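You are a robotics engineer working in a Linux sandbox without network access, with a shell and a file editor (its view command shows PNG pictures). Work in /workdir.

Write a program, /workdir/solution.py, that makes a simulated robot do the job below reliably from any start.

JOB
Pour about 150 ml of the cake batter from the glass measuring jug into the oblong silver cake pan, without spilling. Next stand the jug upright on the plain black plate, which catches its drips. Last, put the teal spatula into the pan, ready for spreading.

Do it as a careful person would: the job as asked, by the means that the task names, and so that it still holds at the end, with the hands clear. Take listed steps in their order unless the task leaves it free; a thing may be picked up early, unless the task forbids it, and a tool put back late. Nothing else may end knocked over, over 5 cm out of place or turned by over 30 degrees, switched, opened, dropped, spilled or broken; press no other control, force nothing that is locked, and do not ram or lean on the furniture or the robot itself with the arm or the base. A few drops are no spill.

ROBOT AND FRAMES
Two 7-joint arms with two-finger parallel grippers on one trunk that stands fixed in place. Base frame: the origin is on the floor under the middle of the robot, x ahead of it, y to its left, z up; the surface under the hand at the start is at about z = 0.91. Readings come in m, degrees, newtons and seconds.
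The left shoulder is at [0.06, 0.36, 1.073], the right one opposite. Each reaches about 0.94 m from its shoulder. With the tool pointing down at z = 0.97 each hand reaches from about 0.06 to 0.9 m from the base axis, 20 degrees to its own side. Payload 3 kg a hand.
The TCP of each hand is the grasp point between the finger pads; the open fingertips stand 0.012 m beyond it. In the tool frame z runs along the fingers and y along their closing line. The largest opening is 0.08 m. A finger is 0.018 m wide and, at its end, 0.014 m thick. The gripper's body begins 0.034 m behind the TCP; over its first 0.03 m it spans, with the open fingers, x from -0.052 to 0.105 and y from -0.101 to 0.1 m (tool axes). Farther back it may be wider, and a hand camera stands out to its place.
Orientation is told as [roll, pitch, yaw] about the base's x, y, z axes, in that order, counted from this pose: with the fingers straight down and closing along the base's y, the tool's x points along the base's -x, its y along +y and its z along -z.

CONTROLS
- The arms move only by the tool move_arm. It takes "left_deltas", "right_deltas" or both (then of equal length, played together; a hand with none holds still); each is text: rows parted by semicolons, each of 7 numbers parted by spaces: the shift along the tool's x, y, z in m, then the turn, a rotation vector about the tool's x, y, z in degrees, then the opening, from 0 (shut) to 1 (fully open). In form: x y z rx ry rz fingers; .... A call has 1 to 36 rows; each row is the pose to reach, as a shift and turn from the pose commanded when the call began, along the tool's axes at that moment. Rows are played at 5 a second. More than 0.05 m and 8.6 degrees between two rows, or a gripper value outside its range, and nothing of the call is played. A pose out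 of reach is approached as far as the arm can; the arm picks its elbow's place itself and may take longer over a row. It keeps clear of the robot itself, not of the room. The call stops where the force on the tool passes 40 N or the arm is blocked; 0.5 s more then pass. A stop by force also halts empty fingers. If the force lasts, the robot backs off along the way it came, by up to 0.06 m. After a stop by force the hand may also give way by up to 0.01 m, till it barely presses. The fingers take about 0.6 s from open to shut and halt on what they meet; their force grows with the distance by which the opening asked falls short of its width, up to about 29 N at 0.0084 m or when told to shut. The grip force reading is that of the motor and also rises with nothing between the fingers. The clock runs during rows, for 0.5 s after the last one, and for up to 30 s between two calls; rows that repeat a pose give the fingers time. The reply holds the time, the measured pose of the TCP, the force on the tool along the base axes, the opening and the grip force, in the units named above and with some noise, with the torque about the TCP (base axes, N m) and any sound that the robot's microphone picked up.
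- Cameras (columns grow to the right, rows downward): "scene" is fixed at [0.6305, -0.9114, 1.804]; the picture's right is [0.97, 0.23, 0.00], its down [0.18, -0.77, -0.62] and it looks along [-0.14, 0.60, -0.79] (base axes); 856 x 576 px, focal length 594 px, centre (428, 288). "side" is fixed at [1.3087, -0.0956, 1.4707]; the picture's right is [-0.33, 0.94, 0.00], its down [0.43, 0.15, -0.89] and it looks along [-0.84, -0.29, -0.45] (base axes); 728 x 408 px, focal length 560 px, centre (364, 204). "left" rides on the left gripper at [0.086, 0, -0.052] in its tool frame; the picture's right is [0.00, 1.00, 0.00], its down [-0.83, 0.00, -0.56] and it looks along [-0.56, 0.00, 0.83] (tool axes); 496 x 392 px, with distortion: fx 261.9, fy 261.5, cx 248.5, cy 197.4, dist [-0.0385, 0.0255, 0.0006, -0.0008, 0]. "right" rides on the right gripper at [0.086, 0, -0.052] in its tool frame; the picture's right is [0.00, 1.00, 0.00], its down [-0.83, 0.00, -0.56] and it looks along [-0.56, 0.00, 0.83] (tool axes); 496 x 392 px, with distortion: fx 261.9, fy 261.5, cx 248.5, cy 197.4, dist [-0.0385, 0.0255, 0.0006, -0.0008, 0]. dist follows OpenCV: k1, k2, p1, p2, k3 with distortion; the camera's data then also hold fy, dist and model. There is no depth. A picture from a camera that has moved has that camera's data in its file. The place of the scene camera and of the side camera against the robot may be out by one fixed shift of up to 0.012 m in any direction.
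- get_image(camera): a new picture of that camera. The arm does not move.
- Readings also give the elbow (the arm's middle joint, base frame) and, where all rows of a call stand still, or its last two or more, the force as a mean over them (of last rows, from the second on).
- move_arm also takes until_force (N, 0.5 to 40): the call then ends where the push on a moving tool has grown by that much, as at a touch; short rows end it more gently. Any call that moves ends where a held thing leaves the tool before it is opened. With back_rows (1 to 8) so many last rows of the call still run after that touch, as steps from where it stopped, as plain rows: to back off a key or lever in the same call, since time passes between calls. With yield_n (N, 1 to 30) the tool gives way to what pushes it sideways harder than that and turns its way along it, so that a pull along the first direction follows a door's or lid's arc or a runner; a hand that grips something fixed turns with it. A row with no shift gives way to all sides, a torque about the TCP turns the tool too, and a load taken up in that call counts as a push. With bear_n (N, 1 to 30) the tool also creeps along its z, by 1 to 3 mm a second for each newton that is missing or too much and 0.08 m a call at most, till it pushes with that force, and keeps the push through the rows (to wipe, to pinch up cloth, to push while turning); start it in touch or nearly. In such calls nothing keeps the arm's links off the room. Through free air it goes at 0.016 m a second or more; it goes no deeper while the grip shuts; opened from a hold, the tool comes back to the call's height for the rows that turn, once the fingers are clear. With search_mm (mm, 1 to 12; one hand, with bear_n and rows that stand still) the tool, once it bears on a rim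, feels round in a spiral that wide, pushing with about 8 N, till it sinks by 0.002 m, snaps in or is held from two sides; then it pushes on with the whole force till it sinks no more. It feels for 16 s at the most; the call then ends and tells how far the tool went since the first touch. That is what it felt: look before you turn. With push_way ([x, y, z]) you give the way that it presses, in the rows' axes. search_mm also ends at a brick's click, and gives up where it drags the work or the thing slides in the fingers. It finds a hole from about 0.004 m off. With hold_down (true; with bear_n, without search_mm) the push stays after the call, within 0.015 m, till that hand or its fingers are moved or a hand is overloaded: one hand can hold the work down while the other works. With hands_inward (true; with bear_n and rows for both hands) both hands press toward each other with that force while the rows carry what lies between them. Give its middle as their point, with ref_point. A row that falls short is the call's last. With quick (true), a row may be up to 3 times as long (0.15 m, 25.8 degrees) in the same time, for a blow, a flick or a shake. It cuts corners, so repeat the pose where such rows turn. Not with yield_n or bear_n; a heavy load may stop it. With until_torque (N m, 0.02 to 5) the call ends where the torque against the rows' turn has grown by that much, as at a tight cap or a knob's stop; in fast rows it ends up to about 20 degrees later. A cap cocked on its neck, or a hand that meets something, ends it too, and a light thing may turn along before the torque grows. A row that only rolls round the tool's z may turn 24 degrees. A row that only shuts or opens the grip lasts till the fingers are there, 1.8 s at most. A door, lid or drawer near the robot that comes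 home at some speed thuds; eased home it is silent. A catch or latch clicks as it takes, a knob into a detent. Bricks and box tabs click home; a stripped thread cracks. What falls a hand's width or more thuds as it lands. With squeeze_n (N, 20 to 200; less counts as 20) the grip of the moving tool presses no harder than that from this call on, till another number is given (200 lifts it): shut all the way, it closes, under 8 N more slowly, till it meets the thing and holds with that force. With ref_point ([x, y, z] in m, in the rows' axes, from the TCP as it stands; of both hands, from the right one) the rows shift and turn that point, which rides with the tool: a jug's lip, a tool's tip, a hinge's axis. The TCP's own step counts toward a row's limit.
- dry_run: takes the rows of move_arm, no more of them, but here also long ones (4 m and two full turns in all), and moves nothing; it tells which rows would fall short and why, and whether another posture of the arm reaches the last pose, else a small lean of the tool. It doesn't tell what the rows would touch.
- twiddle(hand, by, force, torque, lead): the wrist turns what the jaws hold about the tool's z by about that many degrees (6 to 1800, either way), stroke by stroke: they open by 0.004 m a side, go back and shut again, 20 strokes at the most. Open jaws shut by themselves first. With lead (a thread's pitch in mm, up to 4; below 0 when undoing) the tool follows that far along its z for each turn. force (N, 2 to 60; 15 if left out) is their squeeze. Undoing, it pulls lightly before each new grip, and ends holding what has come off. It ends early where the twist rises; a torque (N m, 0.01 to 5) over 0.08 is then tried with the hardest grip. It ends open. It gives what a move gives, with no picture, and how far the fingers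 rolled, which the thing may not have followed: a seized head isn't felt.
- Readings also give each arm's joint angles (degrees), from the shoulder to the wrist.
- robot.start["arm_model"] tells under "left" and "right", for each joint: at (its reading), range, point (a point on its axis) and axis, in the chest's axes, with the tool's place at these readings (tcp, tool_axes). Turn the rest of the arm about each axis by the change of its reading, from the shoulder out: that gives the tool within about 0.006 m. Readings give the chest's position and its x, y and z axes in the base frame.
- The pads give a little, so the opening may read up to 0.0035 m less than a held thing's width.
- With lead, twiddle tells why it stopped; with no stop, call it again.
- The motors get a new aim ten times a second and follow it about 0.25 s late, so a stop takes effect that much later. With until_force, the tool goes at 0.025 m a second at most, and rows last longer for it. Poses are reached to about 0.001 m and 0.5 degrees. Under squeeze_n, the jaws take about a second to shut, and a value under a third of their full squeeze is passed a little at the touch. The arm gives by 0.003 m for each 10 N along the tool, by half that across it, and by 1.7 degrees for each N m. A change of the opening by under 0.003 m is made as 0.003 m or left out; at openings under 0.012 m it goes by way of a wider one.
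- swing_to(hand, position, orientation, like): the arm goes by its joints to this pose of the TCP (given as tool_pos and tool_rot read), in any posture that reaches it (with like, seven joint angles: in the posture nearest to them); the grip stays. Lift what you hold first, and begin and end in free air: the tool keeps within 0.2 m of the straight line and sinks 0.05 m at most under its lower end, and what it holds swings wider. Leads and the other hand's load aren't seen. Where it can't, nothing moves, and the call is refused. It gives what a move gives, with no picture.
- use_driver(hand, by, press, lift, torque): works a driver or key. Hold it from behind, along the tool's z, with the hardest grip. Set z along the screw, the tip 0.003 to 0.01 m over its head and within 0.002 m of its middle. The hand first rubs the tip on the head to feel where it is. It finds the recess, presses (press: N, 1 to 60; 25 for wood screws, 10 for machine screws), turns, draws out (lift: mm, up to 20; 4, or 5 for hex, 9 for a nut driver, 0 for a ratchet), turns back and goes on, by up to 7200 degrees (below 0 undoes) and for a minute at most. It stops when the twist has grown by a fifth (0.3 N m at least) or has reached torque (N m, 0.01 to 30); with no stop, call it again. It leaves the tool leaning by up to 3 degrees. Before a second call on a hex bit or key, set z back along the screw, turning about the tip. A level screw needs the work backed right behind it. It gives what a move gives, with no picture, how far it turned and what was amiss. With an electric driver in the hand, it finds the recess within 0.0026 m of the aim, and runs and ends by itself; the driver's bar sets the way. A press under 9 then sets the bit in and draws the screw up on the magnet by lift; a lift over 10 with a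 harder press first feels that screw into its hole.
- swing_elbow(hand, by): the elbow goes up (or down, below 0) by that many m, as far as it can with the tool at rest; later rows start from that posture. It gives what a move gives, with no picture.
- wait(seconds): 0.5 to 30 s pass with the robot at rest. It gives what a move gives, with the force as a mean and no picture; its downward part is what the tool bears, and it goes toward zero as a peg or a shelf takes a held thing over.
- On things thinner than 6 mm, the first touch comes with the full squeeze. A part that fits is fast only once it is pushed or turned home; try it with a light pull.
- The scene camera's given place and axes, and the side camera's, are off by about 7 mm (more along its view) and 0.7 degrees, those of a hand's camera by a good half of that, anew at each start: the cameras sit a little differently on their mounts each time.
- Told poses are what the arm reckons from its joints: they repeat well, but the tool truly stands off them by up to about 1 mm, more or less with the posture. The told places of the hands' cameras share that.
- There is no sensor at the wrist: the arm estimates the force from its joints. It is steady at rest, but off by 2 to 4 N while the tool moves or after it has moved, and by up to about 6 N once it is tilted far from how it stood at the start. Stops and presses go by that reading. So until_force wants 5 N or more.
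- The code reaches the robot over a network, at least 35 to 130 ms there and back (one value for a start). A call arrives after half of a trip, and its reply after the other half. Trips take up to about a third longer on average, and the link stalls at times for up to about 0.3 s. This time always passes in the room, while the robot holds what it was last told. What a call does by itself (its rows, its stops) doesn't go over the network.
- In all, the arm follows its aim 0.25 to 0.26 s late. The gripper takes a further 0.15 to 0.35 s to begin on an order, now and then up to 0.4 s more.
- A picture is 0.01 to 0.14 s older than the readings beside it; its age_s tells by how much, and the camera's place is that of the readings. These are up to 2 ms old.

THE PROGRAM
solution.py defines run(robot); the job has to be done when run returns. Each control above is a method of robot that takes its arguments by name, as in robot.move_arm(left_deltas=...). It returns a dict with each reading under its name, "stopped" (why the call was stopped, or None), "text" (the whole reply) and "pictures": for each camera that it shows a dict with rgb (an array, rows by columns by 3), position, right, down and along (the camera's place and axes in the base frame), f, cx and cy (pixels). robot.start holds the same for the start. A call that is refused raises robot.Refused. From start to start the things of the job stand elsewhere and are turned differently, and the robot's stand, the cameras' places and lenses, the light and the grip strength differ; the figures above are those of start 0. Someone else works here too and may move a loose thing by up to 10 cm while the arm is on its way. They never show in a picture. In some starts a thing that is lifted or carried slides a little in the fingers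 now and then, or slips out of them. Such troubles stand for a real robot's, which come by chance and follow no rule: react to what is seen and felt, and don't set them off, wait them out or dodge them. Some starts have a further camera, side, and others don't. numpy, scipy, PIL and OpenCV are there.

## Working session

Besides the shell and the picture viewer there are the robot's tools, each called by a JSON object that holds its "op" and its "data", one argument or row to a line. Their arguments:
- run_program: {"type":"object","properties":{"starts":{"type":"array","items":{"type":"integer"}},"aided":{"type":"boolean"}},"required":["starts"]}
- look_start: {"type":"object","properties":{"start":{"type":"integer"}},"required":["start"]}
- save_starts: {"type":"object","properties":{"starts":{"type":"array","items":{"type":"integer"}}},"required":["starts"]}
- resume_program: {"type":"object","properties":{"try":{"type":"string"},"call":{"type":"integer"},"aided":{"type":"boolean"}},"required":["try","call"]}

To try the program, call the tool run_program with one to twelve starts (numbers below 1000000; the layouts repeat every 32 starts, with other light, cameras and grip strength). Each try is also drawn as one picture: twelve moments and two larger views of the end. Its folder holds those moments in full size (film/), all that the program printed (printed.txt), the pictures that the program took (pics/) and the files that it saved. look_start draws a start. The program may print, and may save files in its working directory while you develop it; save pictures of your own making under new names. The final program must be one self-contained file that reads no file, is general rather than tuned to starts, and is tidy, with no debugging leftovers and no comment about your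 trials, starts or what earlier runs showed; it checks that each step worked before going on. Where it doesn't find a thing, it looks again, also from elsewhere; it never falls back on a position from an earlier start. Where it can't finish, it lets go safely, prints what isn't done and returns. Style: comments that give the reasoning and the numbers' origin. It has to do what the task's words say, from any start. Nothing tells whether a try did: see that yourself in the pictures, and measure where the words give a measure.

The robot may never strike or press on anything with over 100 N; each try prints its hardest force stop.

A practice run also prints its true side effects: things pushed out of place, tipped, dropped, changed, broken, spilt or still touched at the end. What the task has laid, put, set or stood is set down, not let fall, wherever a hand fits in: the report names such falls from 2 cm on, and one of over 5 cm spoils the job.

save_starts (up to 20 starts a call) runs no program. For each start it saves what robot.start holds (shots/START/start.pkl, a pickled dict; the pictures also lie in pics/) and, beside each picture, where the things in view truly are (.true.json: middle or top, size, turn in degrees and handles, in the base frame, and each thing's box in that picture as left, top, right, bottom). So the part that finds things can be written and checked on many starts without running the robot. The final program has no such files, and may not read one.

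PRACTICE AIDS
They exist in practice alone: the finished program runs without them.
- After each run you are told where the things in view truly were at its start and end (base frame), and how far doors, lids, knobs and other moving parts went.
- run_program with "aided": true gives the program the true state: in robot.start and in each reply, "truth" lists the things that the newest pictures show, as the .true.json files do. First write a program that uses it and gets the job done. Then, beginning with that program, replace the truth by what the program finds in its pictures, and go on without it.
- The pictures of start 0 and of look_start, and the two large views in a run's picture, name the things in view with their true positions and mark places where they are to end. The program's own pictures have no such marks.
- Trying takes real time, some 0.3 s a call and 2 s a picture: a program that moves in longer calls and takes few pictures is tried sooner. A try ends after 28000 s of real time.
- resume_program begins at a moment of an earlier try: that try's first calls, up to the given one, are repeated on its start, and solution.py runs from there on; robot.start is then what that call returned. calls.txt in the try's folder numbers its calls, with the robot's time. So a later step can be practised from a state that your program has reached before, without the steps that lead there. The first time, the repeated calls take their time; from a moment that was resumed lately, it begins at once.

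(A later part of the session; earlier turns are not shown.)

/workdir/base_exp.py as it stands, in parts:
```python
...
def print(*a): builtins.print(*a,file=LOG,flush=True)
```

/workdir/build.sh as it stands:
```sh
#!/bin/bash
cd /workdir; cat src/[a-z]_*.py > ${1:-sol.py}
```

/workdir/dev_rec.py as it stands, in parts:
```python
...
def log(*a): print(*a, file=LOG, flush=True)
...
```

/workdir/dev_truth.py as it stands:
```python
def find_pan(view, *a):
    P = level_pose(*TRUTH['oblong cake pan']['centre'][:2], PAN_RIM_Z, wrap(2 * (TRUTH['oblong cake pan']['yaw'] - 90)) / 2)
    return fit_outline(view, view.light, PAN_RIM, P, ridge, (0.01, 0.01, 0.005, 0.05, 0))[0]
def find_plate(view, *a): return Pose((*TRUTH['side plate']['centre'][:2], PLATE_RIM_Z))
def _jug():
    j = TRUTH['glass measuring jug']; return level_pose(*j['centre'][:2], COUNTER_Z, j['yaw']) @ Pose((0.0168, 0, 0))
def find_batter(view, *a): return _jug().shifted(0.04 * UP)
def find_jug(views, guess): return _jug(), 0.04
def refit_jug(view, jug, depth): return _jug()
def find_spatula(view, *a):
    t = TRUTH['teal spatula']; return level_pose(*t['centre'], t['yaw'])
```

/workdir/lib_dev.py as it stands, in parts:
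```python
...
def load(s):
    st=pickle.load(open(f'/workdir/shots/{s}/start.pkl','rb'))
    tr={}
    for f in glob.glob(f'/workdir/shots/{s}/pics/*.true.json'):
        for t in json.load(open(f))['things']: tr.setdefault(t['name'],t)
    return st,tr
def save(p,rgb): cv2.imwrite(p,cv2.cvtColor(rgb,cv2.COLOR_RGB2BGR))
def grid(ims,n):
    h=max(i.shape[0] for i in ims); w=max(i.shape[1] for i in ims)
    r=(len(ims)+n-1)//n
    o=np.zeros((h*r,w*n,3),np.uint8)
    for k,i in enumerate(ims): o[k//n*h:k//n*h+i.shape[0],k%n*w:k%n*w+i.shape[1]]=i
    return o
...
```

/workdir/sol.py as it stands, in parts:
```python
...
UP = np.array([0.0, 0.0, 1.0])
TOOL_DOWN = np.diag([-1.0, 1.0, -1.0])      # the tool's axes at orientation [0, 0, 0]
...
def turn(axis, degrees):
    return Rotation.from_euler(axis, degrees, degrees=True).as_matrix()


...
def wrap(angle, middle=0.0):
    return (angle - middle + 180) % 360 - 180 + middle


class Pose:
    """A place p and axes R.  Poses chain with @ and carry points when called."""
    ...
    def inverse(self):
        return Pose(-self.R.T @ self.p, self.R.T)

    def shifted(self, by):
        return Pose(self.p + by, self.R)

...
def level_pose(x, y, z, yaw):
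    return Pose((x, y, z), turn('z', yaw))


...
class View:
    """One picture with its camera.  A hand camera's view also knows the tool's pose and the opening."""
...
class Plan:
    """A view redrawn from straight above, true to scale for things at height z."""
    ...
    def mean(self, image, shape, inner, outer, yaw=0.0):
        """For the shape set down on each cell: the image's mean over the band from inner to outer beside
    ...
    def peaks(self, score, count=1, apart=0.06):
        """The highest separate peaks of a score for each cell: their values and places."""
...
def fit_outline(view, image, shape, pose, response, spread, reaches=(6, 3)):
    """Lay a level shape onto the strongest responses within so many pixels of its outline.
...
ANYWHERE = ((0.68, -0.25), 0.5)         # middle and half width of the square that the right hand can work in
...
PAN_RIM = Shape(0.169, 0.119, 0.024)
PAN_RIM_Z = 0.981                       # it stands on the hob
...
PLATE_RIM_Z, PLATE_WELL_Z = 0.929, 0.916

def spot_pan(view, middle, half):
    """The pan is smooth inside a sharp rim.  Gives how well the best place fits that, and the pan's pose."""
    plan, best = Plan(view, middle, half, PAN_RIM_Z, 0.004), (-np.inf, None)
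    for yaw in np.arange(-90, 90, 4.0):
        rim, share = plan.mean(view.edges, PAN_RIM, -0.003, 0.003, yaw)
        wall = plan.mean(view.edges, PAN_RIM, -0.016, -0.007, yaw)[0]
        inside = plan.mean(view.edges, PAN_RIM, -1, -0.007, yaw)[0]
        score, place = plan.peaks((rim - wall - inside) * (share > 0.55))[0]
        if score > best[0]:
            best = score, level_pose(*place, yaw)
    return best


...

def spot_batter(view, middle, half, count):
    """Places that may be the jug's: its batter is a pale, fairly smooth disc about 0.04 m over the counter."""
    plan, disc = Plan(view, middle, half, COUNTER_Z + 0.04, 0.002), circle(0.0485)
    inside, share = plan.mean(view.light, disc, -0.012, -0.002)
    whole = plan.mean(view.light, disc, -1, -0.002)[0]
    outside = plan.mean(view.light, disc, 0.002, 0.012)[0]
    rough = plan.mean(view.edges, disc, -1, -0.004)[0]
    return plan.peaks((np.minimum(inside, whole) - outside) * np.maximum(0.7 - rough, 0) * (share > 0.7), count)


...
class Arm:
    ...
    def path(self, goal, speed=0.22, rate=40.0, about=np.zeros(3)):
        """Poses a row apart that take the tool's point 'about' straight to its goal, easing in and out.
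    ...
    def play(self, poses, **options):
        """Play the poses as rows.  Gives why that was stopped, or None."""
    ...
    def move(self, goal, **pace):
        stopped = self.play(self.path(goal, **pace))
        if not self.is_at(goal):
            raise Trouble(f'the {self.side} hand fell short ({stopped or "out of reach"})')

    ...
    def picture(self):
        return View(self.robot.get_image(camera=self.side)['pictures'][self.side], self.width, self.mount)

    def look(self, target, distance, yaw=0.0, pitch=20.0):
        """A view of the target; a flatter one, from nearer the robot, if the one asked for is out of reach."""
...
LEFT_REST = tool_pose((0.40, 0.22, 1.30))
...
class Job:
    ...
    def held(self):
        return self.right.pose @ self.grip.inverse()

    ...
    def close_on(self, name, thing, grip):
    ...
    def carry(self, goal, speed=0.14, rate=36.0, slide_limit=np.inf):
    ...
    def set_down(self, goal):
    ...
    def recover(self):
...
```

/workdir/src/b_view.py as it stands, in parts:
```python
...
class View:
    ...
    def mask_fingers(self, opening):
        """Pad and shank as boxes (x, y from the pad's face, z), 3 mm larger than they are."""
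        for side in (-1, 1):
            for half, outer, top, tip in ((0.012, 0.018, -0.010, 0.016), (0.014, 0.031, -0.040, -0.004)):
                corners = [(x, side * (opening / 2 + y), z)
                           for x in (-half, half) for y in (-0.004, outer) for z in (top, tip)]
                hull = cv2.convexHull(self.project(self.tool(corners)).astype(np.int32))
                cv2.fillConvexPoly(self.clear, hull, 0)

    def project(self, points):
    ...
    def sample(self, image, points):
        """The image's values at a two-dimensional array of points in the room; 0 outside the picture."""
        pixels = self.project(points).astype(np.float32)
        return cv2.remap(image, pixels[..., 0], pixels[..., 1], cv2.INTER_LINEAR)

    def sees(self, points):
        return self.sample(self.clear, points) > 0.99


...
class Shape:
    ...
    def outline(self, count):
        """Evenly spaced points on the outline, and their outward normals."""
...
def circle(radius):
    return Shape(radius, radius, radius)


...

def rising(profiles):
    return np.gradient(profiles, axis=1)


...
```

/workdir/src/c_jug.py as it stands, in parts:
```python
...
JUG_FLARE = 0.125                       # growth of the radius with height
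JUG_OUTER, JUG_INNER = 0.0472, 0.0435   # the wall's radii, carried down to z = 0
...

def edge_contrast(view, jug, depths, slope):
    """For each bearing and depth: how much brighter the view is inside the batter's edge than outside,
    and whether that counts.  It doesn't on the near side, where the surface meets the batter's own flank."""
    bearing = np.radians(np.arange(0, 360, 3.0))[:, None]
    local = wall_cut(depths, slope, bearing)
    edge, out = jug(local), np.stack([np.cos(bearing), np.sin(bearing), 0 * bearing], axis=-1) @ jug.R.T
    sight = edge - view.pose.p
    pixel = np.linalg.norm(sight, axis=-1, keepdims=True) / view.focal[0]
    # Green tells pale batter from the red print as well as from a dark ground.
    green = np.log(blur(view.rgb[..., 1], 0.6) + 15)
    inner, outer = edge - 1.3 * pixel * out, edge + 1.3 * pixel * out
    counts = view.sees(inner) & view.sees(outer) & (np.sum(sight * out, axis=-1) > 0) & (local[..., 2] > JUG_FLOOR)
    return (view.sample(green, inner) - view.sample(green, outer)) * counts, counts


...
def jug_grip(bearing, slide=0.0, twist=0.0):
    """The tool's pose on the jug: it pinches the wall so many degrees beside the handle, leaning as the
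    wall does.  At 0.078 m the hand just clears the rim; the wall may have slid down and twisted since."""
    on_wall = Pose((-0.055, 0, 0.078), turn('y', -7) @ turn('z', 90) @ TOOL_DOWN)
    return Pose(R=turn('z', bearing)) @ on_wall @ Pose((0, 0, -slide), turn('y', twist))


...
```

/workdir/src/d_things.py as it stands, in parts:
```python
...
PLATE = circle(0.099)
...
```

View /workdir/runs/019_start0/film.png

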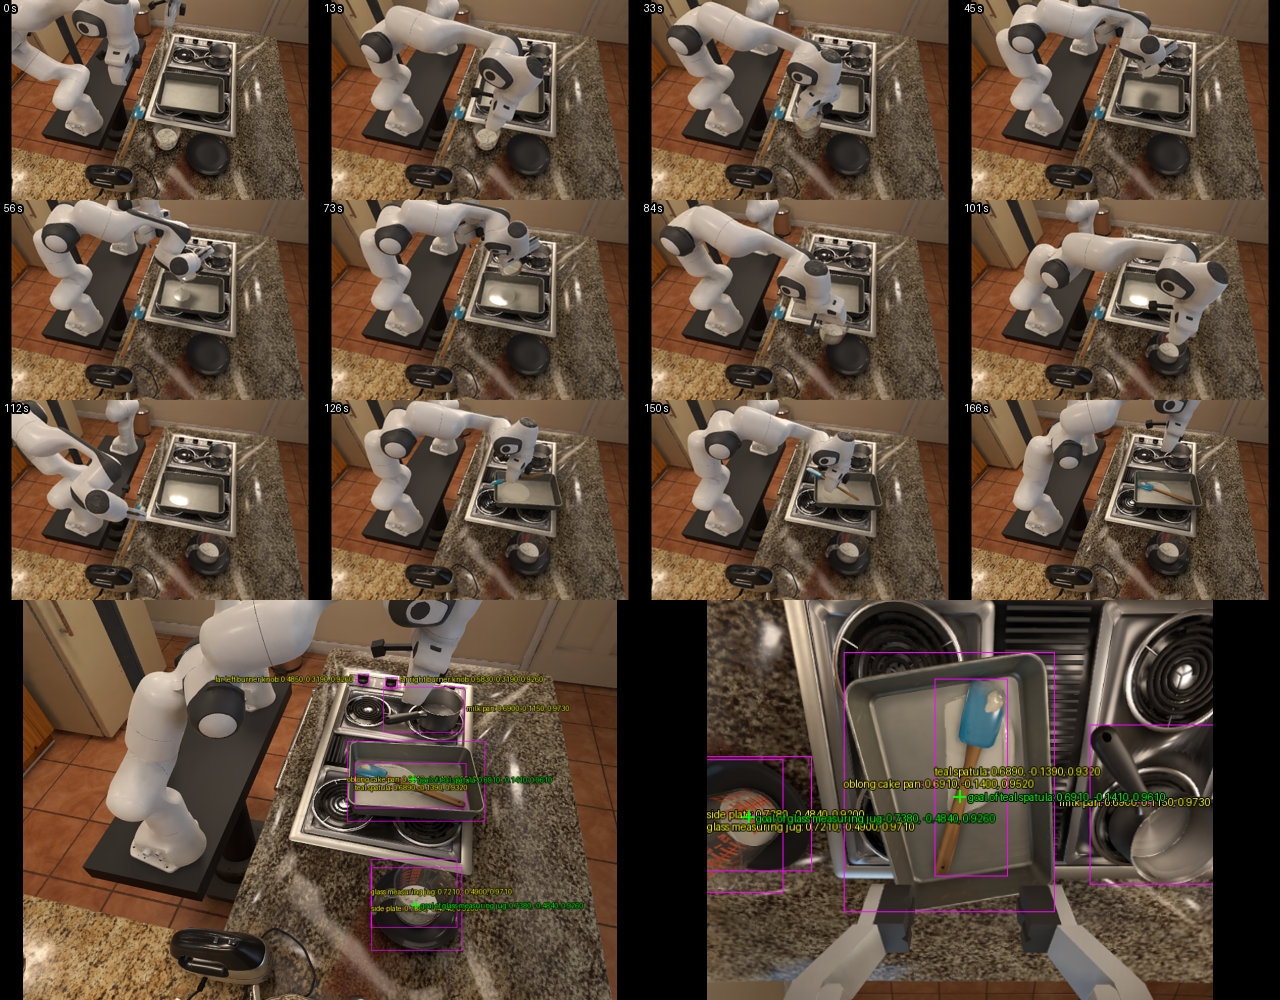

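```bash
cd /workdir; ls runs/019_start0/film; python - <<'E'
from lib_dev import *
R=pickle.load(open('runs/019_start0/rec.pkl','rb'))
for i in (49,50,51,52,57,58): print(i,R[i]['time'],R[i]['width'],R[i]['tool'][0],R[i]['truth']['teal spatula'])
f=sorted(glob.glob('runs/019_start0/film/*'))
ims=[R[i]['pic']['rgb'] for i in (50,51,52,58)]
for g in f:
    if '126' in g or '150' in g: ims.append(cv2.resize(cv2.imread(g)[100:400,330:710,::-1],(496,392)))
save('pics/v.png',grid(ims,3))
E
grep -n "" runs/019_start0/calls.txt | sed -n 122,136p | cut -c1-150
```

```text
00_0s.png
01_13s.png
02_33s.png
03_45s.png
04_56s.png
05_73s.png
06_84s.png
07_101s.png
08_112s.png
09_126s.png
10_150s.png
11_166s.png
49 115.6 0.0449 [ 0.367  -0.4644  0.9542] {'name': 'teal spatula', 'centre': [0.367, -0.445, 0.915], 'size': [0.311, 0.058, 0.011], 'yaw': 89.0, 'tilt': 1, 'foot_top_z': [0.909, 0.922]}
50 122.4 0.0129 [ 0.3664 -0.4648  1.0352] {'name': 'teal spatula', 'centre': [0.366, -0.444, 1.025], 'size': [0.311, 0.058, 0.011], 'yaw': 89.0, 'tilt': 3, 'foot_top_z': [1.01, 1.04]}
51 126.3 0.0129 [ 0.6364 -0.18    1.0953] {'name': 'teal spatula', 'centre': [0.622, -0.178, 1.066], 'size': [0.311, 0.058, 0.011], 'yaw': 167.0, 'tilt': 37, 'foot_top_z': [0.968, 1.165]}
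52 136.2 0.08 [ 0.5806 -0.1813  1.2929] {'name': 'teal spatula', 'centre': [0.617, -0.175, 0.966], 'size': [0.311, 0.058, 0.011], 'yaw': 159.0, 'tilt': 15, 'foot_top_z': [0.926, 1.005]}
57 150.0 0.0124 [ 0.6351 -0.1817  1.0352] {'name': 'teal spatula', 'centre': [0.616, -0.175, 1.027], 'size': [0.311, 0.058, 0.011], 'yaw': 159.0, 'tilt': 16, 'foot_top_z': [0.987, 1.067]}
58 151.8 0.0124 [ 0.712  -0.1376  1.0951] {'name': 'teal spatula', 'centre': [0.693, -0.133, 1.086], 'size': [0.311, 0.058, 0.011], 'yaw': 165.0, 'tilt': 16, 'foot_top_z': [1.048, 1.125]}
122:122 112.5 s move_arm
123:123 112.6 s get_image
124:124 114.2 s move_arm
125:125 114.3 s get_image
126:126 115.6 s move_arm
127:127 115.7 s get_image
128:128 117.9 s move_arm
129:129 120.1 s move_arm
130:130 122.4 s move_arm
131:131 122.5 s get_image
132:132 126.3 s move_arm
133:133 126.4 s get_image
134:134 128.9 s move_arm
135:135 131.1 s move_arm
136:136 132.7 s move_arm
```

View /workdir/pics/v.png

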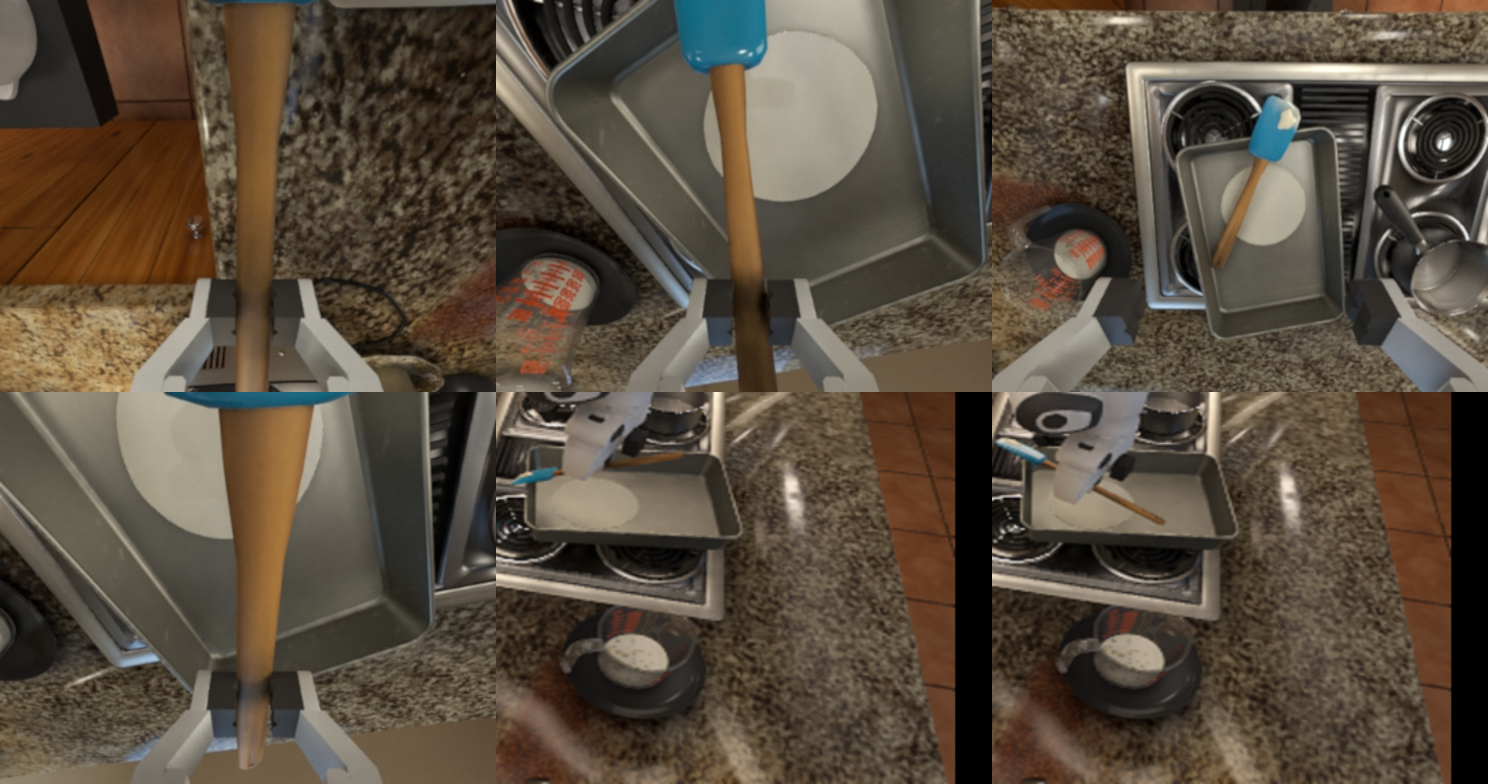

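```bash
cd /workdir; cat > dev_sp.py <<'E'
def _run(robot):
    job = Job(robot); a = job.right
    job.left.move(LEFT_REST)
    def show(tag):
        r = a.reply; a.picture(); t = TRUTH['teal spatula']
        log(tag, r['time'], 'w', a.width, 'in hand', (1000 * job.held.inverse()(t['centre'])).round(0), 'tilt', t['tilt'], 'dyaw', round(wrap(t['yaw'] - job.held.yaw)), (r['stopped'] or '')[-70:-40])
    for x in (0.04, 0.025, 0.05, 0.04):
        a.look(np.array([0.45, -0.4, 0.91]), 0.4); sp = find_spatula(None); sp.p[2] = 0.915
        if TRUTH['teal spatula']['tilt'] > 5 or TRUTH['teal spatula']['centre'][2] < 0.9: return
        grip = Pose((x, 0, 0.009), turn('z', 180) @ TOOL_DOWN); a.opening = 0.04
        a.move(sp.shifted(0.03 * UP) @ grip)
        job.close_on('spatula', sp, grip); log('x', x)
        show('shut')
        a.play(a.path(sp.shifted(0.03 * UP) @ grip, speed=0.06)); show('lift')
        for k in range(8):
            if a.width < 0.003: break
            goal = sp.shifted((0.05, -0.1 * (k % 2 == 0) + 0.05, 0.05)) @ Pose(R=turn('z', 10 * (k % 2)))
            a.play(a.path(goal @ grip, 0.07, 20, grip.inverse().p)); show('side')
        if a.width > 0.003:
            job.carry(sp.shifted(0.025 * UP)); job.set_down(sp)
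        else: job.load = None; job.recover()
E
sed -i '/self.right.play(\[self.right.pose.shifted(-0.0015 \* UP)\] \* 2)/d' src/f_job.py; ./build.sh; cat sol.py dev_rec.py dev_truth.py dev_sp.py > solution.py
```

```text
(no output)
```

{"op": "run_program", "data": {
  "starts": [0,11],
  "aided": true
}}

```text
start 0: the program ran to its end; ended at 168 s after 117 calls; force stops 0; side effects: none; picture: runs/020_start0/film.png
truly, at the start (base frame, m): glass measuring jug middle [0.545, -0.444, 0.965], turned -96.0 degrees; oblong cake pan middle [0.615, -0.182, 0.953], turned 93.0 degrees; side plate middle [0.738, -0.484, 0.92], turned -96.0 degrees; teal spatula middle [0.367, -0.445, 0.915], turned 89.0 degrees; hand mixer speed slider middle [0.405, -0.693, 1.065], slid to 0.0 (shut 0.0, open 0.012); beater eject button middle [0.374, -0.695, 1.064], slid to -0.0 (shut 0.0, open 0.004); hand mixer middle [0.37, -0.704, 0.985], turned 94.0 degrees
truly, at the end (base frame, m): glass measuring jug middle [0.577, -0.461, 0.965], turned -87.0 degrees; oblong cake pan middle [0.615, -0.182, 0.953], turned 93.0 degrees; side plate middle [0.738, -0.484, 0.92], turned -96.0 degrees; teal spatula middle [0.366, -0.442, 0.915], turned 89.0 degrees; hand mixer middle [0.37, -0.704, 0.985], turned 94.0 degrees; beater eject button middle [0.374, -0.695, 1.064], slid to -0.0 (shut 0.0, open 0.004); hand mixer speed slider middle [0.405, -0.693, 1.065], slid to 0.0 (shut 0.0, open 0.012); measuring spoon middle [0.466, -0.779, 0.929], turned -65.0 degrees; far left burner knob middle [0.485, 0.319, 0.926], turned to 0.0 degrees (shut 0.0, open 200.0); far right burner knob middle [0.583, 0.319, 0.926], turned to 0.0 degrees (shut 0.0, open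 200.0); ornate teaspoon middle [0.455, -0.841, 0.931], turned -25.0 degrees
truly, parts that move: hand mixer speed slider slides from 0 (shut) to 12 (open) mm: 0 at the start, 0 to 0 on the way, 0 at the end; beater eject button slides from 0 (shut) to 4 (open) mm: -0 at the start, -0 to -0 on the way, -0 at the end; far left burner knob turns from 0 (shut) to 200 (open) degrees: 0 at the start, 0 to 0 on the way, 0 at the end; far right burner knob turns from 0 (shut) to 200 (open) degrees: 0 at the start, 0 to 0 on the way, 0 at the end; oven temperature dial turns from 0 (shut) to 260 (open) degrees: 0 at the start, 0 to 0 on the way, 0 at the end

start 11: the program ran to its end; ended at 166 s after 117 calls; force stops 0; side effects: none; picture: runs/020_start11/film.png
truly, at the start (base frame, m): glass measuring jug middle [0.509, -0.445, 0.965], turned 68.0 degrees; oblong cake pan middle [0.615, -0.132, 0.953], turned 93.0 degrees; side plate middle [0.771, -0.442, 0.92], turned 57.0 degrees; teal spatula middle [0.361, -0.384, 0.915], turned 84.0 degrees; beater eject button middle [0.374, -0.645, 1.064], slid to -0.0 (shut 0.0, open 0.004); hand mixer speed slider middle [0.405, -0.642, 1.065], slid to 0.0 (shut 0.0, open 0.012); hand mixer middle [0.37, -0.654, 0.985], turned 95.0 degrees
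truly, at the end (base frame, m): glass measuring jug middle [0.546, -0.495, 0.965], turned 64.0 degrees; oblong cake pan middle [0.615, -0.132, 0.953], turned 93.0 degrees; side plate middle [0.771, -0.442, 0.92], turned 57.0 degrees; teal spatula middle [0.362, -0.382, 0.915], turned 84.0 degrees; top peninsula drawer middle [0.567, -0.285, 0.777], slid to 0.0 (shut 0.0, open 0.475); hand mixer middle [0.37, -0.654, 0.985], turned 95.0 degrees; beater eject button middle [0.374, -0.645, 1.064], slid to -0.0 (shut 0.0, open 0.004); hand mixer speed slider middle [0.405, -0.642, 1.065], slid to 0.0 (shut 0.0, open 0.012); measuring spoon middle [0.466, -0.728, 0.929], turned -65.0 degrees; far left burner knob middle [0.485, 0.369, 0.926], turned to 0.0 degrees (shut 0.0, open 200.0); second peninsula drawer middle [0.567, -0.285, 0.625], slid to 0.0 (shut 0.0, open 0.475); oven temperature dial middle [0.305, 0.058, 0.81], turned to 0.0 degrees (shut 0.0, open 260.0); far right burner knob middle [0.583, 0.369, 0.926], turned to 0.0 degrees (shut 0.0, open 200.0)
truly, parts that move: beater eject button slides from 0 (shut) to 4 (open) mm: -0 at the start, -0 to -0 on the way, -0 at the end; hand mixer speed slider slides from 0 (shut) to 12 (open) mm: 0 at the start, 0 to 0 on the way, 0 at the end; far left burner knob turns from 0 (shut) to 200 (open) degrees: 0 at the start, 0 to 0 on the way, 0 at the end; far right burner knob turns from 0 (shut) to 200 (open) degrees: 0 at the start, 0 to 0 on the way, 0 at the end; top peninsula drawer slides from 0 (shut) to 475 (open) mm: 0 at the start, 0 to 0 on the way, 0 at the end; second peninsula drawer slides from 0 (shut) to 475 (open) mm: 0 at the start, 0 to 0 on the way, 0 at the end; oven temperature dial turns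 from 0 (shut) to 260 (open) degrees: 0 at the start, 0 to 0 on the way, 0 at the end
```

```bash
cd /workdir; for s in 0 11; do echo start $s; grep -v 'changed by as' runs/020_start$s/log.txt | cut -c1-120; done
```

```text
start 0
x 0.04
shut 12.3 w 0.014 in hand [0. 1. 0.] tilt 1 dyaw 0 
lift 13.8 w 0.014 in hand [1. 0. 1.] tilt 0 dyaw 0 
side 15.9 w 0.014 in hand [1. 1. 1.] tilt 1 dyaw 0 
side 18.4 w 0.014 in hand [0. 1. 1.] tilt 1 dyaw 0 
side 21.0 w 0.014 in hand [1. 1. 1.] tilt 0 dyaw 0 
side 23.5 w 0.014 in hand [1. 1. 1.] tilt 1 dyaw 0 
side 26.1 w 0.014 in hand [1. 0. 1.] tilt 0 dyaw 0 
side 28.6 w 0.014 in hand [1. 0. 1.] tilt 1 dyaw -1 
side 31.1 w 0.0138 in hand [ 1.  0. -3.] tilt 4 dyaw 0 
side 33.6 w 0.0138 in hand [ 1.  1. -3.] tilt 5 dyaw 0 
  touch [ 0.0003 -0.0001  0.0003] True
x 0.025
shut 54.2 w 0.0136 in hand [-0.  0. -1.] tilt 1 dyaw 0 
lift 55.7 w 0.0136 in hand [-1.  1.  0.] tilt 1 dyaw 0 
side 57.8 w 0.0136 in hand [-1.  1. -0.] tilt 0 dyaw 0 
side 60.4 w 0.0136 in hand [-1.  0. -1.] tilt 1 dyaw 0 
side 62.9 w 0.0136 in hand [-1.  1. -0.] tilt 0 dyaw 0 
side 65.4 w 0.0136 in hand [-1.  1. -0.] tilt 1 dyaw 0 
side 67.9 w 0.0136 in hand [-1.  0. -1.] tilt 0 dyaw 0 
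side 70.5 w 0.0136 in hand [-1.  1. -1.] tilt 1 dyaw 0 
side 73.0 w 0.0136 in hand [-1.  0. -1.] tilt 0 dyaw 0 
side 75.5 w 0.0136 in hand [-1.  0. -0.] tilt 1 dyaw 0 
  touch [-0.0004 -0.0007  0.0005] True
x 0.05
shut 96.0 w 0.0143 in hand [-0.  1. -0.] tilt 0 dyaw 0 
lift 97.7 w 0.0154 in hand [ 1.  1. -8.] tilt 9 dyaw 0 
side 99.8 w 0.0143 in hand [ 1.  0. -7.] tilt 9 dyaw -1 
side 102.4 w 0.0143 in hand [ 1.  1. -8.] tilt 9 dyaw 0 
side 104.9 w 0.0143 in hand [ 1.  1. -8.] tilt 9 dyaw 0 
side 107.4 w 0.0143 in hand [ 1.  0. -8.] tilt 9 dyaw 0 
side 110.0 w 0.0143 in hand [ 1.  1. -8.] tilt 9 dyaw 0 
side 112.5 w 0.0143 in hand [ 1.  1. -8.] tilt 9 dyaw 0 
side 115.0 w 0.014 in hand [  1.   1. -10.] tilt 10 dyaw 0 
side 117.6 w 0.014 in hand [  1.   1. -10.] tilt 11 dyaw 0 
  touch [ 0.0007 -0.     -0.    ] True
x 0.04
shut 138.1 w 0.0138 in hand [ 0.  1. -1.] tilt 1 dyaw 0 
lift 139.6 w 0.0143 in hand [-0.  1. -5.] tilt 7 dyaw 0 
side 141.7 w 0.0138 in hand [ 0.  0. -6.] tilt 8 dyaw 0 
side 144.2 w 0.0138 in hand [-0.  1. -6.] tilt 8 dyaw 0 
side 146.8 w 0.0138 in hand [-0.  0. -6.] tilt 7 dyaw 0 
side 149.3 w 0.0138 in hand [ 0.  1. -5.] tilt 8 dyaw 0 
side 151.8 w 0.0138 in hand [ 0.  0. -6.] tilt 8 dyaw 0 
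side 154.3 w 0.0138 in hand [-0.  1. -5.] tilt 7 dyaw 0 
side 156.9 w 0.0138 in hand [  0.   1. -10.] tilt 12 dyaw 0 
side 159.4 w 0.014 in hand [  3.   1. -13.] tilt 14 dyaw 0 
  touch [0.0007 0.0003 0.0032] True
start 11
x 0.04
shut 11.8 w 0.0136 in hand [-0.  0. -0.] tilt 1 dyaw 0 
lift 13.3 w 0.0136 in hand [-1. -0. -0.] tilt 1 dyaw 0 
side 15.4 w 0.0136 in hand [-1.  0.  0.] tilt 2 dyaw 1 
side 17.8 w 0.0136 in hand [-1.  0.  0.] tilt 1 dyaw 0 
side 20.3 w 0.0136 in hand [-1. -0.  0.] tilt 1 dyaw 0 
side 22.8 w 0.0136 in hand [-0.  0.  1.] tilt 1 dyaw 0 
side 25.2 w 0.0136 in hand [-1.  0. -0.] tilt 1 dyaw 0 
side 27.7 w 0.0136 in hand [-1.  1.  0.] tilt 1 dyaw 0 
side 30.1 w 0.0136 in hand [-1.  1. -3.] tilt 3 dyaw 0 
side 32.6 w 0.0136 in hand [-1.  0. -3.] tilt 4 dyaw 0 
  touch [ 0.0006 -0.0007  0.0008] True
x 0.025
shut 53.2 w 0.0133 in hand [ 1.  0. -0.] tilt 4 dyaw 0 
lift 54.9 w 0.0157 in hand [-0.  1. -1.] tilt 4 dyaw 0 
side 56.9 w 0.0133 in hand [ 3.  0. -4.] tilt 3 dyaw 0 
side 59.4 w 0.0133 in hand [ 4. -0. -4.] tilt 4 dyaw 0 
side 62.0 w 0.0133 in hand [ 3.  1. -4.] tilt 3 dyaw -1 
side 64.5 w 0.0133 in hand [ 3. -0. -3.] tilt 4 dyaw 0 
side 66.9 w 0.0133 in hand [ 3. -0. -4.] tilt 3 dyaw 0 
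side 69.4 w 0.0133 in hand [ 4.  0. -4.] tilt 4 dyaw 0 
side 71.8 w 0.0133 in hand [ 3.  0. -4.] tilt 4 dyaw 0 
side 74.3 w 0.0133 in hand [ 4.  0. -4.] tilt 4 dyaw -1 
  touch [ 0.0006 -0.0003  0.0023] True
x 0.05
shut 94.8 w 0.0142 in hand [-1. -0.  1.] tilt 4 dyaw 0 
lift 96.2 w 0.0142 in hand [-0.  0.  1.] tilt 4 dyaw 0 
side 98.3 w 0.0139 in hand [-1.  0.  1.] tilt 4 dyaw 0 
side 100.7 w 0.0139 in hand [-1.  1.  1.] tilt 4 dyaw 0 
side 103.2 w 0.0139 in hand [-1.  0.  1.] tilt 3 dyaw 0 
side 105.7 w 0.0139 in hand [-0.  0.  1.] tilt 4 dyaw 0 
side 108.1 w 0.0139 in hand [-0.  0. -1.] tilt 3 dyaw 0 
side 110.6 w 0.0139 in hand [-0. -0. -2.] tilt 3 dyaw 0 
side 113.0 w 0.0139 in hand [-1. -0. -1.] tilt 3 dyaw 0 
side 115.5 w 0.0139 in hand [-1. -0. -1.] tilt 3 dyaw 0 
  touch [-0.0009  0.0004 -0.0001] True
x 0.04
shut 136.3 w 0.0136 in hand [0. 0. 0.] tilt 4 dyaw 0 
lift 138.0 w 0.0136 in hand [0. 1. 1.] tilt 4 dyaw 0 
side 140.1 w 0.0136 in hand [0. 0. 1.] tilt 4 dyaw 0 
side 142.5 w 0.0136 in hand [0. 0. 1.] tilt 4 dyaw 0 
side 145.0 w 0.0136 in hand [0. 0. 1.] tilt 4 dyaw 0 
side 147.4 w 0.0136 in hand [1. 0. 1.] tilt 4 dyaw 0 
side 149.9 w 0.0136 in hand [ 0. -0.  1.] tilt 4 dyaw 0 
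side 152.4 w 0.0136 in hand [0. 1. 0.] tilt 4 dyaw 0 
side 154.8 w 0.0136 in hand [0. 0. 0.] tilt 4 dyaw 0 
side 157.3 w 0.0136 in hand [ 0.  0. -0.] tilt 4 dyaw 0 
  touch [ 0.0001 -0.0001 -0.0001] True
```

```bash
cd /workdir; python - <<'E'
s=open('src/d_things.py').read()
a=s.index('def spot_pan'); b=s.index('def spot_batter')
s=s[:a]+'''def refit_pan(view, pan):
    """The pan's pose if its bright rim shows close to where it is thought to be, else None."""
    pan, _, seen, fits = fit_outline(view, view.light, PAN_RIM, pan, ridge, (0.01, 0.01, 0.003, 0.05, 0), (8, 3))
    DBG.append((seen, fits))
    return level_pose(*pan.p[:2], PAN_RIM_Z, wrap(2 * pan.yaw) / 2) if seen > 0.3 and fits > 0.5 else None


def find_pan(view):
    """The pan is smooth inside a sharp rim."""
    plan, found = Plan(view, *ANYWHERE, PAN_RIM_Z, 0.005), []
    for yaw in np.arange(-90, 90, 5.0):
        rim, share = plan.mean(view.edges, PAN_RIM, -0.004, 0.004, yaw)
        inside = plan.mean(view.edges, PAN_RIM, -0.06, -0.008, yaw)[0]
        score, place = plan.peaks((rim - 2 * inside) * (share > 0.7) - (share <= 0.7))[0]
        found.append((score, yaw, place))
    for _, yaw, place in sorted(found, reverse=True)[:5]:
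        pan = refit_pan(view, level_pose(*place, yaw))
        if pan is not None:
            return pan
    return None


def refit_plate(view, plate):
    """The plate's pose if its dark disc ends close to where it is thought to, else None."""
    return None


'''+s[b:]
open('src/d_things.py','w').write(s)
E
cat > ev.py <<'E'
import sys,time; from lib_dev import *
DBG=[]
import os; os.system('./build.sh'); exec(open('sol.py').read())
def recs(pat):
    for f in sorted(glob.glob(f'runs/{pat}/rec.pkl')):
        R=pickle.load(open(f,'rb')); yield f.split('/')[1],R
def mk(r,mount=None): return View(r['pic'],r['width'],r['mount'] if mount is None else mount)
def t_pan(r):
    t=r['truth']['oblong cake pan']; return level_pose(*t['centre'][:2],PAN_RIM_Z,wrap(2*(t['yaw']-90))/2)
def t_jug(r):
    j=r['truth']['glass measuring jug']; return level_pose(*j['centre'][:2],j['centre'][2]-0.055,j['yaw'])@Pose((0.0168,0,0))
def t_plate(r): return Pose((*r['truth']['side plate']['centre'][:2],PLATE_RIM_Z))
def t_sp(r):
    t=r['truth']['teal spatula']; return level_pose(*t['centre'],t['yaw'])
E
cat > e1.py <<'E'
from ev import *
for name,R in recs('01[89]*'):
    L=[i for i,r in enumerate(R) if r['side']=='left']; S=[i for i,r in enumerate(R) if r['tag'].startswith('lay')]
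    o=[]
    for i in (0,L[0],S[0],S[-2],S[-1],3):
        r=R[i]; v=mk(r); DBG.clear(); t0=time.process_time()
        p=find_pan(v) if i!=S[-2] else refit_pan(v,t_pan(r).shifted((0.002,-0.002,0)))
        T=t_pan(r)
        o.append(('%3.0f %3.0f %2.0f'%(*(1000*(p.p-T.p))[:2],p.yaw-T.yaw) if p else '   None   ')+' n%d %.2f %.2f |'%(len(DBG),*DBG[-1]))
    print(name[4:],*o)
print(time.process_time()-t0)
E
python e1.py
```

```text
start11   1   3  0 n1 0.86 0.70 |   3  16 -1 n1 0.88 0.59 |   2   2  0 n1 1.00 0.81 |    None    n1 0.00 0.00 |   1   2  0 n1 0.76 0.75 | -12  -9 -0 n1 0.54 0.85 |
start4   1   2  1 n1 0.86 0.83 | -29  -5  1 n1 0.94 0.58 |   2   1  0 n1 1.00 0.80 |    None    n1 0.00 0.00 |   1   1  0 n1 0.76 0.79 |    None    n5 0.67 0.24 |
start8   4   3  0 n1 0.78 0.91 |   4   2 -0 n1 0.88 0.75 |  -0   2  0 n1 1.00 0.78 |    None    n1 0.00 0.00 |  -1   1  0 n1 0.76 0.91 |    None    n5 0.68 0.42 |
start9  17   2 -0 n1 0.81 0.64 |  -5   5 -0 n1 0.88 0.82 |  -2   1  0 n1 0.98 0.83 |    None    n1 0.17 0.95 |  -2   1  0 n1 0.76 0.91 |   2   1 -1 n1 0.74 0.89 |
start0   3   4  0 n1 0.90 0.88 |   2  -3 -0 n1 0.90 0.79 |   0   1 -0 n1 1.00 0.78 |  -6  -1 -1 n1 0.44 0.55 |  -1   1 -1 n1 0.76 0.91 |   2   1 -0 n1 0.67 0.74 |
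start1  11   0  0 n1 0.76 0.66 |  -7   3 -0 n1 0.86 0.83 |  -1   1  0 n1 1.00 0.85 |  -1   1 -0 n1 0.45 0.83 |  14   2  0 n1 0.73 0.65 |    None    n5 0.71 0.16 |
start10   1  -1  0 n1 0.82 0.74 |   5  -0 -0 n1 0.87 0.88 |  -0   0  0 n1 1.00 0.74 |  -2   1 -1 n1 0.44 0.75 |  -0   0  0 n1 0.78 0.84 |   4   1 -1 n1 0.55 0.82 |
start12  -8   2  0 n1 0.78 0.92 |  -9  -6 -1 n1 0.89 0.79 |   0   1 -0 n1 0.98 0.74 |   1   2 -1 n1 0.42 0.72 |   0   1 -0 n1 0.74 0.83 |  -2  -3 -1 n1 0.66 0.80 |
start13  -2  -1 -0 n1 0.94 0.84 |  -1   1  0 n1 0.90 0.81 |  -0   0  0 n1 1.00 0.85 |  -0  -0  0 n1 0.43 0.79 |  -0   1  1 n1 0.74 0.92 |    None    n5 0.69 0.36 |
start2   1   1  0 n1 0.88 0.91 |   2  -5 -0 n1 0.88 0.87 |   1   1 -0 n1 1.00 0.74 |   1   2 -0 n1 0.44 0.74 |   0   1  0 n1 0.80 0.82 |    None    n5 0.67 0.26 |
start3  -0   6  0 n1 0.82 0.94 |   3  -4  0 n1 0.88 0.88 |  -1   2  0 n1 1.00 0.84 |   1   2  0 n1 0.45 0.74 |  -1   2  0 n1 0.78 0.91 |    None    n5 0.72 0.34 |
start5   2  -2 -0 n1 0.93 0.80 |   0  -4 -1 n1 0.71 0.81 |   1  -0  0 n1 0.95 0.75 |  -1   1 -0 n1 0.42 0.82 |   1  -1  0 n1 0.74 0.80 |   4  -5 -0 n1 0.66 0.84 |
start6  -2  -1  0 n1 0.94 0.81 |  -1   3 -0 n1 0.91 0.81 |  -2   1  1 n1 1.00 0.82 |   4  -3  1 n1 0.45 0.56 |  -2   1  1 n1 0.76 0.67 |  -2  -1 -0 n1 0.58 0.89 |
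start7  -2   1  0 n1 0.82 0.89 |  -3   3  0 n1 0.88 0.82 |  -0   1 -0 n1 0.98 0.82 |   1   2 -0 n1 0.43 0.77 |  -0   2 -0 n1 0.76 0.87 | -15 -98 -3 n5 0.74 0.52 |
0.5566853899999984
```

```bash
cd /workdir; python - <<'E'
from ev import *
ims=[cv2.resize(R[0]['pic']['rgb'],None,fx=0.7,fy=0.7,interpolation=cv2.INTER_AREA) for n,R in recs('019*')]
save('pics/v.png',grid(ims,5))
E
```

```text
(no output)
```

View /workdir/pics/v.png

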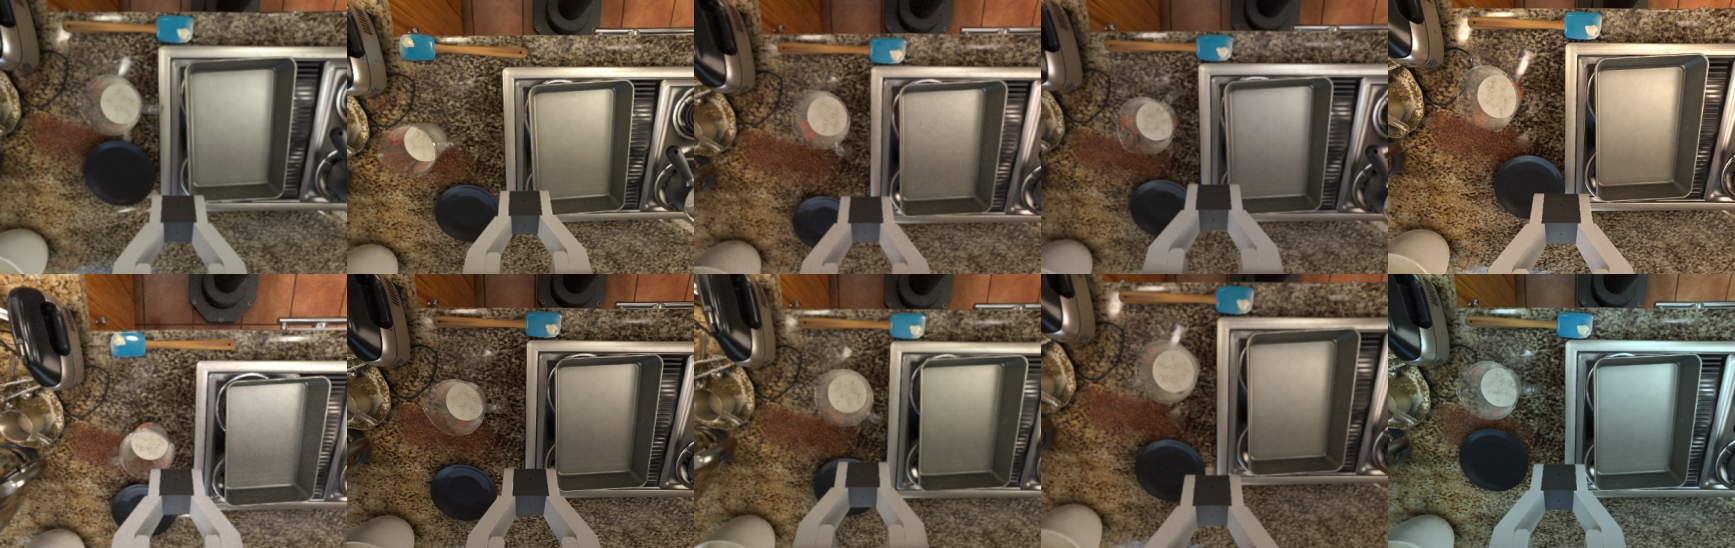

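```bash
cd /workdir; python - <<'E'
s=open('src/b_view.py').read()
s=s.replace('''                hull = cv2.convexHull(self.project(self.tool(corners)).astype(np.int32))
                cv2.fillConvexPoly(self.clear, hull, 0)
''','''                self.hide(self.tool(corners))

    def hide(self, corners):
        """Leave out of the picture what the body with these corners covers."""
        cv2.fillConvexPoly(self.clear, cv2.convexHull(self.project(corners).astype(np.int32)), 0)
''')
open('src/b_view.py','w').write(s)
s=open('src/c_jug.py').read()
s=s.replace('''def edge_contrast(''','''def batter_body(jug, depth):
    """Points round the part of the upright jug that can't be seen through."""
    return jug(np.concatenate([circle(JUG_OUTER + JUG_FLARE * z + 0.003).outline(24)[0] + z * UP for z in (0, depth)]))


def edge_contrast(''')
open('src/c_jug.py','w').write(s)
s=open('src/d_things.py').read()
a=s.index('def refit_pan'); b=s.index('def spot_batter')
s=s[:a]+'''def refit_pan(view, guesses, needed=0.5):
    """The pan's pose if its bright rim shows close to one of the guesses, else None."""
    best, found = needed, None
    for guess in guesses:
        # The floor's edge and the hob's frame run close beside the rim, so the fit starts from several places.
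        for shift in ((0, 0, 0), (0.012, 0, 0), (-0.012, 0, 0), (0, 0.012, 0), (0, -0.012, 0)):
            pan, _, seen, fits = fit_outline(view, view.light, PAN_RIM, guess @ Pose(shift), ridge,
                                             (0.01, 0.01, 0.003, 0.05, 0))
            if seen > 0.3 and fits > best:
                best, found = fits, level_pose(*pan.p[:2], PAN_RIM_Z, wrap(2 * pan.yaw) / 2)
    DBG.append((seen, best))
    return found


def find_pan(view):
    """The pan is smooth inside a sharp rim."""
    plan, found = Plan(view, *ANYWHERE, PAN_RIM_Z, 0.005), []
    for yaw in np.arange(-90, 90, 5.0):
        rim, share = plan.mean(view.edges, PAN_RIM, -0.004, 0.004, yaw)
        inside = plan.mean(view.edges, PAN_RIM, -0.06, -0.008, yaw)[0]
        score, place = plan.peaks(np.where(share > 0.7, rim - 2 * inside, -np.inf))[0]
        found.append((score, yaw, place))
    return refit_pan(view, [level_pose(*place, yaw) for _, yaw, place in sorted(found, reverse=True)[:3]], 0.6)


def find_plate(view, in_sight=0.75):
    """The plate is a disc that is darker and smoother than the granite round it."""
    plan = Plan(view, *ANYWHERE, PLATE_RIM_Z, 0.003)
    rough_out, share = plan.mean(view.edges, PLATE, 0.0, 0.015)
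    rough_in = plan.mean(view.edges, PLATE, -0.04, -0.004)[0]
    darker = plan.mean(view.light, PLATE, 0.001, 0.012)[0] - plan.mean(view.light, PLATE, -0.012, -0.001)[0]
    score = np.maximum(darker, 0) * np.maximum(rough_out - rough_in, 0) * (share > 0.3)
    for strength, place in plan.peaks(score, 3):
        band = (place + circle(0.09).outline(120)[0])[None]
        dark = np.median(view.sample(view.light, band)[view.sees(band)])
        # The granite's specks would outshine the rim, so all that is brighter than the plate counts alike.
        plate, _, seen, fits = fit_outline(view, np.clip(view.light, dark, dark + 0.4), PLATE, Pose(place), step_up,
                                           (0.01, 0.01, 0, 0, 0.002))
        DBG.append((strength, seen, fits, _, plate.p))
        if seen > in_sight and fits > 0.5 and strength > 0.05:
            return plate
    return None


'''+s[b:]
open('src/d_things.py','w').write(s)
s=open('src/b_view.py').read()
s=s.replace('''def rising(profiles):
    return np.gradient(profiles, axis=1)
''','''def step_up(profiles):
    """Where the picture first gets brighter on the way out."""
    return np.gradient(np.maximum.accumulate(profiles, axis=1), axis=1)
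''')
open('src/b_view.py','w').write(s)
E
cat > e2.py <<'E'
from ev import *
for name,R in recs('01[89]*'):
    H=[i for i,r in enumerate(R) if 'grip' in r]; S=[i for i,r in enumerate(R) if r['tag']=='stand_jug']
    o=[]
    for i in (0,4,H[-2],H[-1],S[0],S[1]):
        r=R[i]; v=mk(r); DBG.clear(); t0=time.process_time()
        if i in H: v.hide(batter_body(v.tool@(jug_grip(*r['grip']) if len(r['grip'])==3 else jug_grip(-34 if r['grip'][0][1]>0 else 34)).inverse(),0.022))
        if i in S: v.hide(batter_body(t_jug(r),0.022))
        p=find_plate(v,0.3); T=t_plate(r); d=DBG[-1] if p else DBG[0]
        o.append(('%3.0f %3.0f'%(*(1000*(d[4]-T.p))[:2],))+(' ' if p else 'x')+'%.2f %.2f %.2f %2.0f|'%(*d[:3],d[3]*1000))
    print(name[9:],*o)
print(time.process_time()-t0)
E
python e2.py 2>&1 | grep -v -i warn; python e1.py 2>&1 | tail -3
```

```text
  return _methods._mean(a, axis=axis, dtype=dtype,
  ret = ret.dtype.type(ret / rcount)
11  -0   1 0.11 0.82 0.59  2| -531 134x0.15 0.28 0.39 -2|  12 103x2.14 0.00 0.00  0|   1   0 0.14 0.57 0.64  1| 144 292x2.64 0.00 0.00  0|  -1  -4x0.05 1.00 0.36  6|
4   5   2 0.13 0.67 0.65 -3| -13  -0x0.13 0.61 0.42  0|   1   1 0.14 0.45 0.57  0|   0   0 0.21 0.53 0.76 -1|  -0  -0 0.11 0.88 0.50 -1|   2  -2x0.06 1.00 0.38  2|
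8   5   5 0.11 0.67 0.53 -3|  -8   2x0.11 0.60 0.35  3|  -4 102x2.40 0.00 0.00  0| -223 204x0.11 0.42 0.26 -4| 155 291x0.77 0.00 0.00  0| -60 291x0.07 0.47 0.28  8|
9  -7  -6 0.20 0.44 0.60  6|  -1 -14x0.08 0.28 0.58 14|  20 102x2.34 0.00 0.00  0|   1  -5x0.16 0.57 0.36 -1| 191 258x0.97 0.00 0.00  0|   1  -0x0.06 1.00 0.44  4|
0  -1   2 0.17 0.82 0.62  2|   2   2x0.14 0.71 0.47  1|   3 103x2.21 0.00 0.00  0|  -1  -6x0.17 0.54 0.42 -3| 165 280x1.31 0.00 0.00  0|  -1  -1x0.07 1.00 0.22  2|
1 -10  -1 0.13 0.45 0.57  2| -292 242 0.09 0.36 0.58 -15|  -2  -1 0.16 0.58 0.53  0| -229 218x0.20 0.36 0.35 -2| 152 286x0.24 0.00 0.00  0| -94 289x0.11 0.42 0.36 -1|
10  37 -18x0.08 0.00 0.00  0| -315 280x0.05 0.61 0.16 -4| -23  87x2.07 0.00 0.00  0|   1  -6x0.08 0.57 0.33 -2| 151 297x1.94 0.00 0.00  0| -137 317x0.05 0.23 0.32  6|
12 -20  -0 0.08 0.44 0.57 -1| -19   2x0.09 0.60 0.42  3|   3  97x2.03 0.00 0.00  0| -198 236x0.18 0.37 0.50 -9| 159 265x1.32 0.00 0.00  0| -81 289x0.10 0.42 0.31 -2|
13  11 -10 0.10 0.53 0.59 -6| -11  -8x0.12 0.42 0.37  0|   1 105x2.37 0.00 0.00  0|   7  -7x0.11 0.47 0.40 -2| 139 291x3.17 0.00 0.00  0|  -2  -2x0.05 1.00 0.34  4|
2  -8 -53x0.07 0.00 0.00  0|   4   0x0.10 0.79 0.39 -2|  -5   4 0.12 0.57 0.51  5|  -1  -1 0.09 0.60 0.58 -1| 121 307x2.63 0.00 0.00  0| 130 -268x0.03 0.71 0.28 -1|
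3  -5  13 0.14 0.42 0.54  7| -13   4x0.12 0.54 0.35 -1|  -9  95x2.19 0.00 0.00  0|  -1  -4 0.14 0.65 0.54 -5|  -1   1 0.09 0.89 0.53  1|  -2   1x0.10 1.00 0.47  1|
5 -24  -9x0.10 0.30 0.47 -3| -16 -10x0.07 0.56 0.33 -2| -19  86x2.29 0.00 0.00  0|   2  -1 0.14 0.53 0.70  2| 125 287x0.73 0.00 0.00  0| -78 285x0.05 0.47 0.19 -1|
6  16 -10 0.10 0.40 0.56 -6|  -6  -3x0.05 0.51 0.34  3|  10 112x2.09 0.00 0.00  0|   1  -5x0.09 0.49 0.34 -1| 154 298x2.69 0.00 0.00  0|  -2   0x0.05 1.00 0.47  3|
7  -7   1 0.21 0.68 0.60 -0|  -4  -6 0.17 0.51 0.54  6|  16 101x2.30 0.00 0.00  0|  -1  -2x0.15 0.54 0.40 -1| 181 260x2.25 0.00 0.00  0| -20 402x0.14 0.23 0.32 28|
0.16898208000000103
                                   ~~~~~~~~~^^^^^^^^^^^^^^^^^^^^^^^^^^^^^^^^^^^^^^
  File "<string>", line 506, in refit_pan
TypeError: 'Pose' object is not iterable
```

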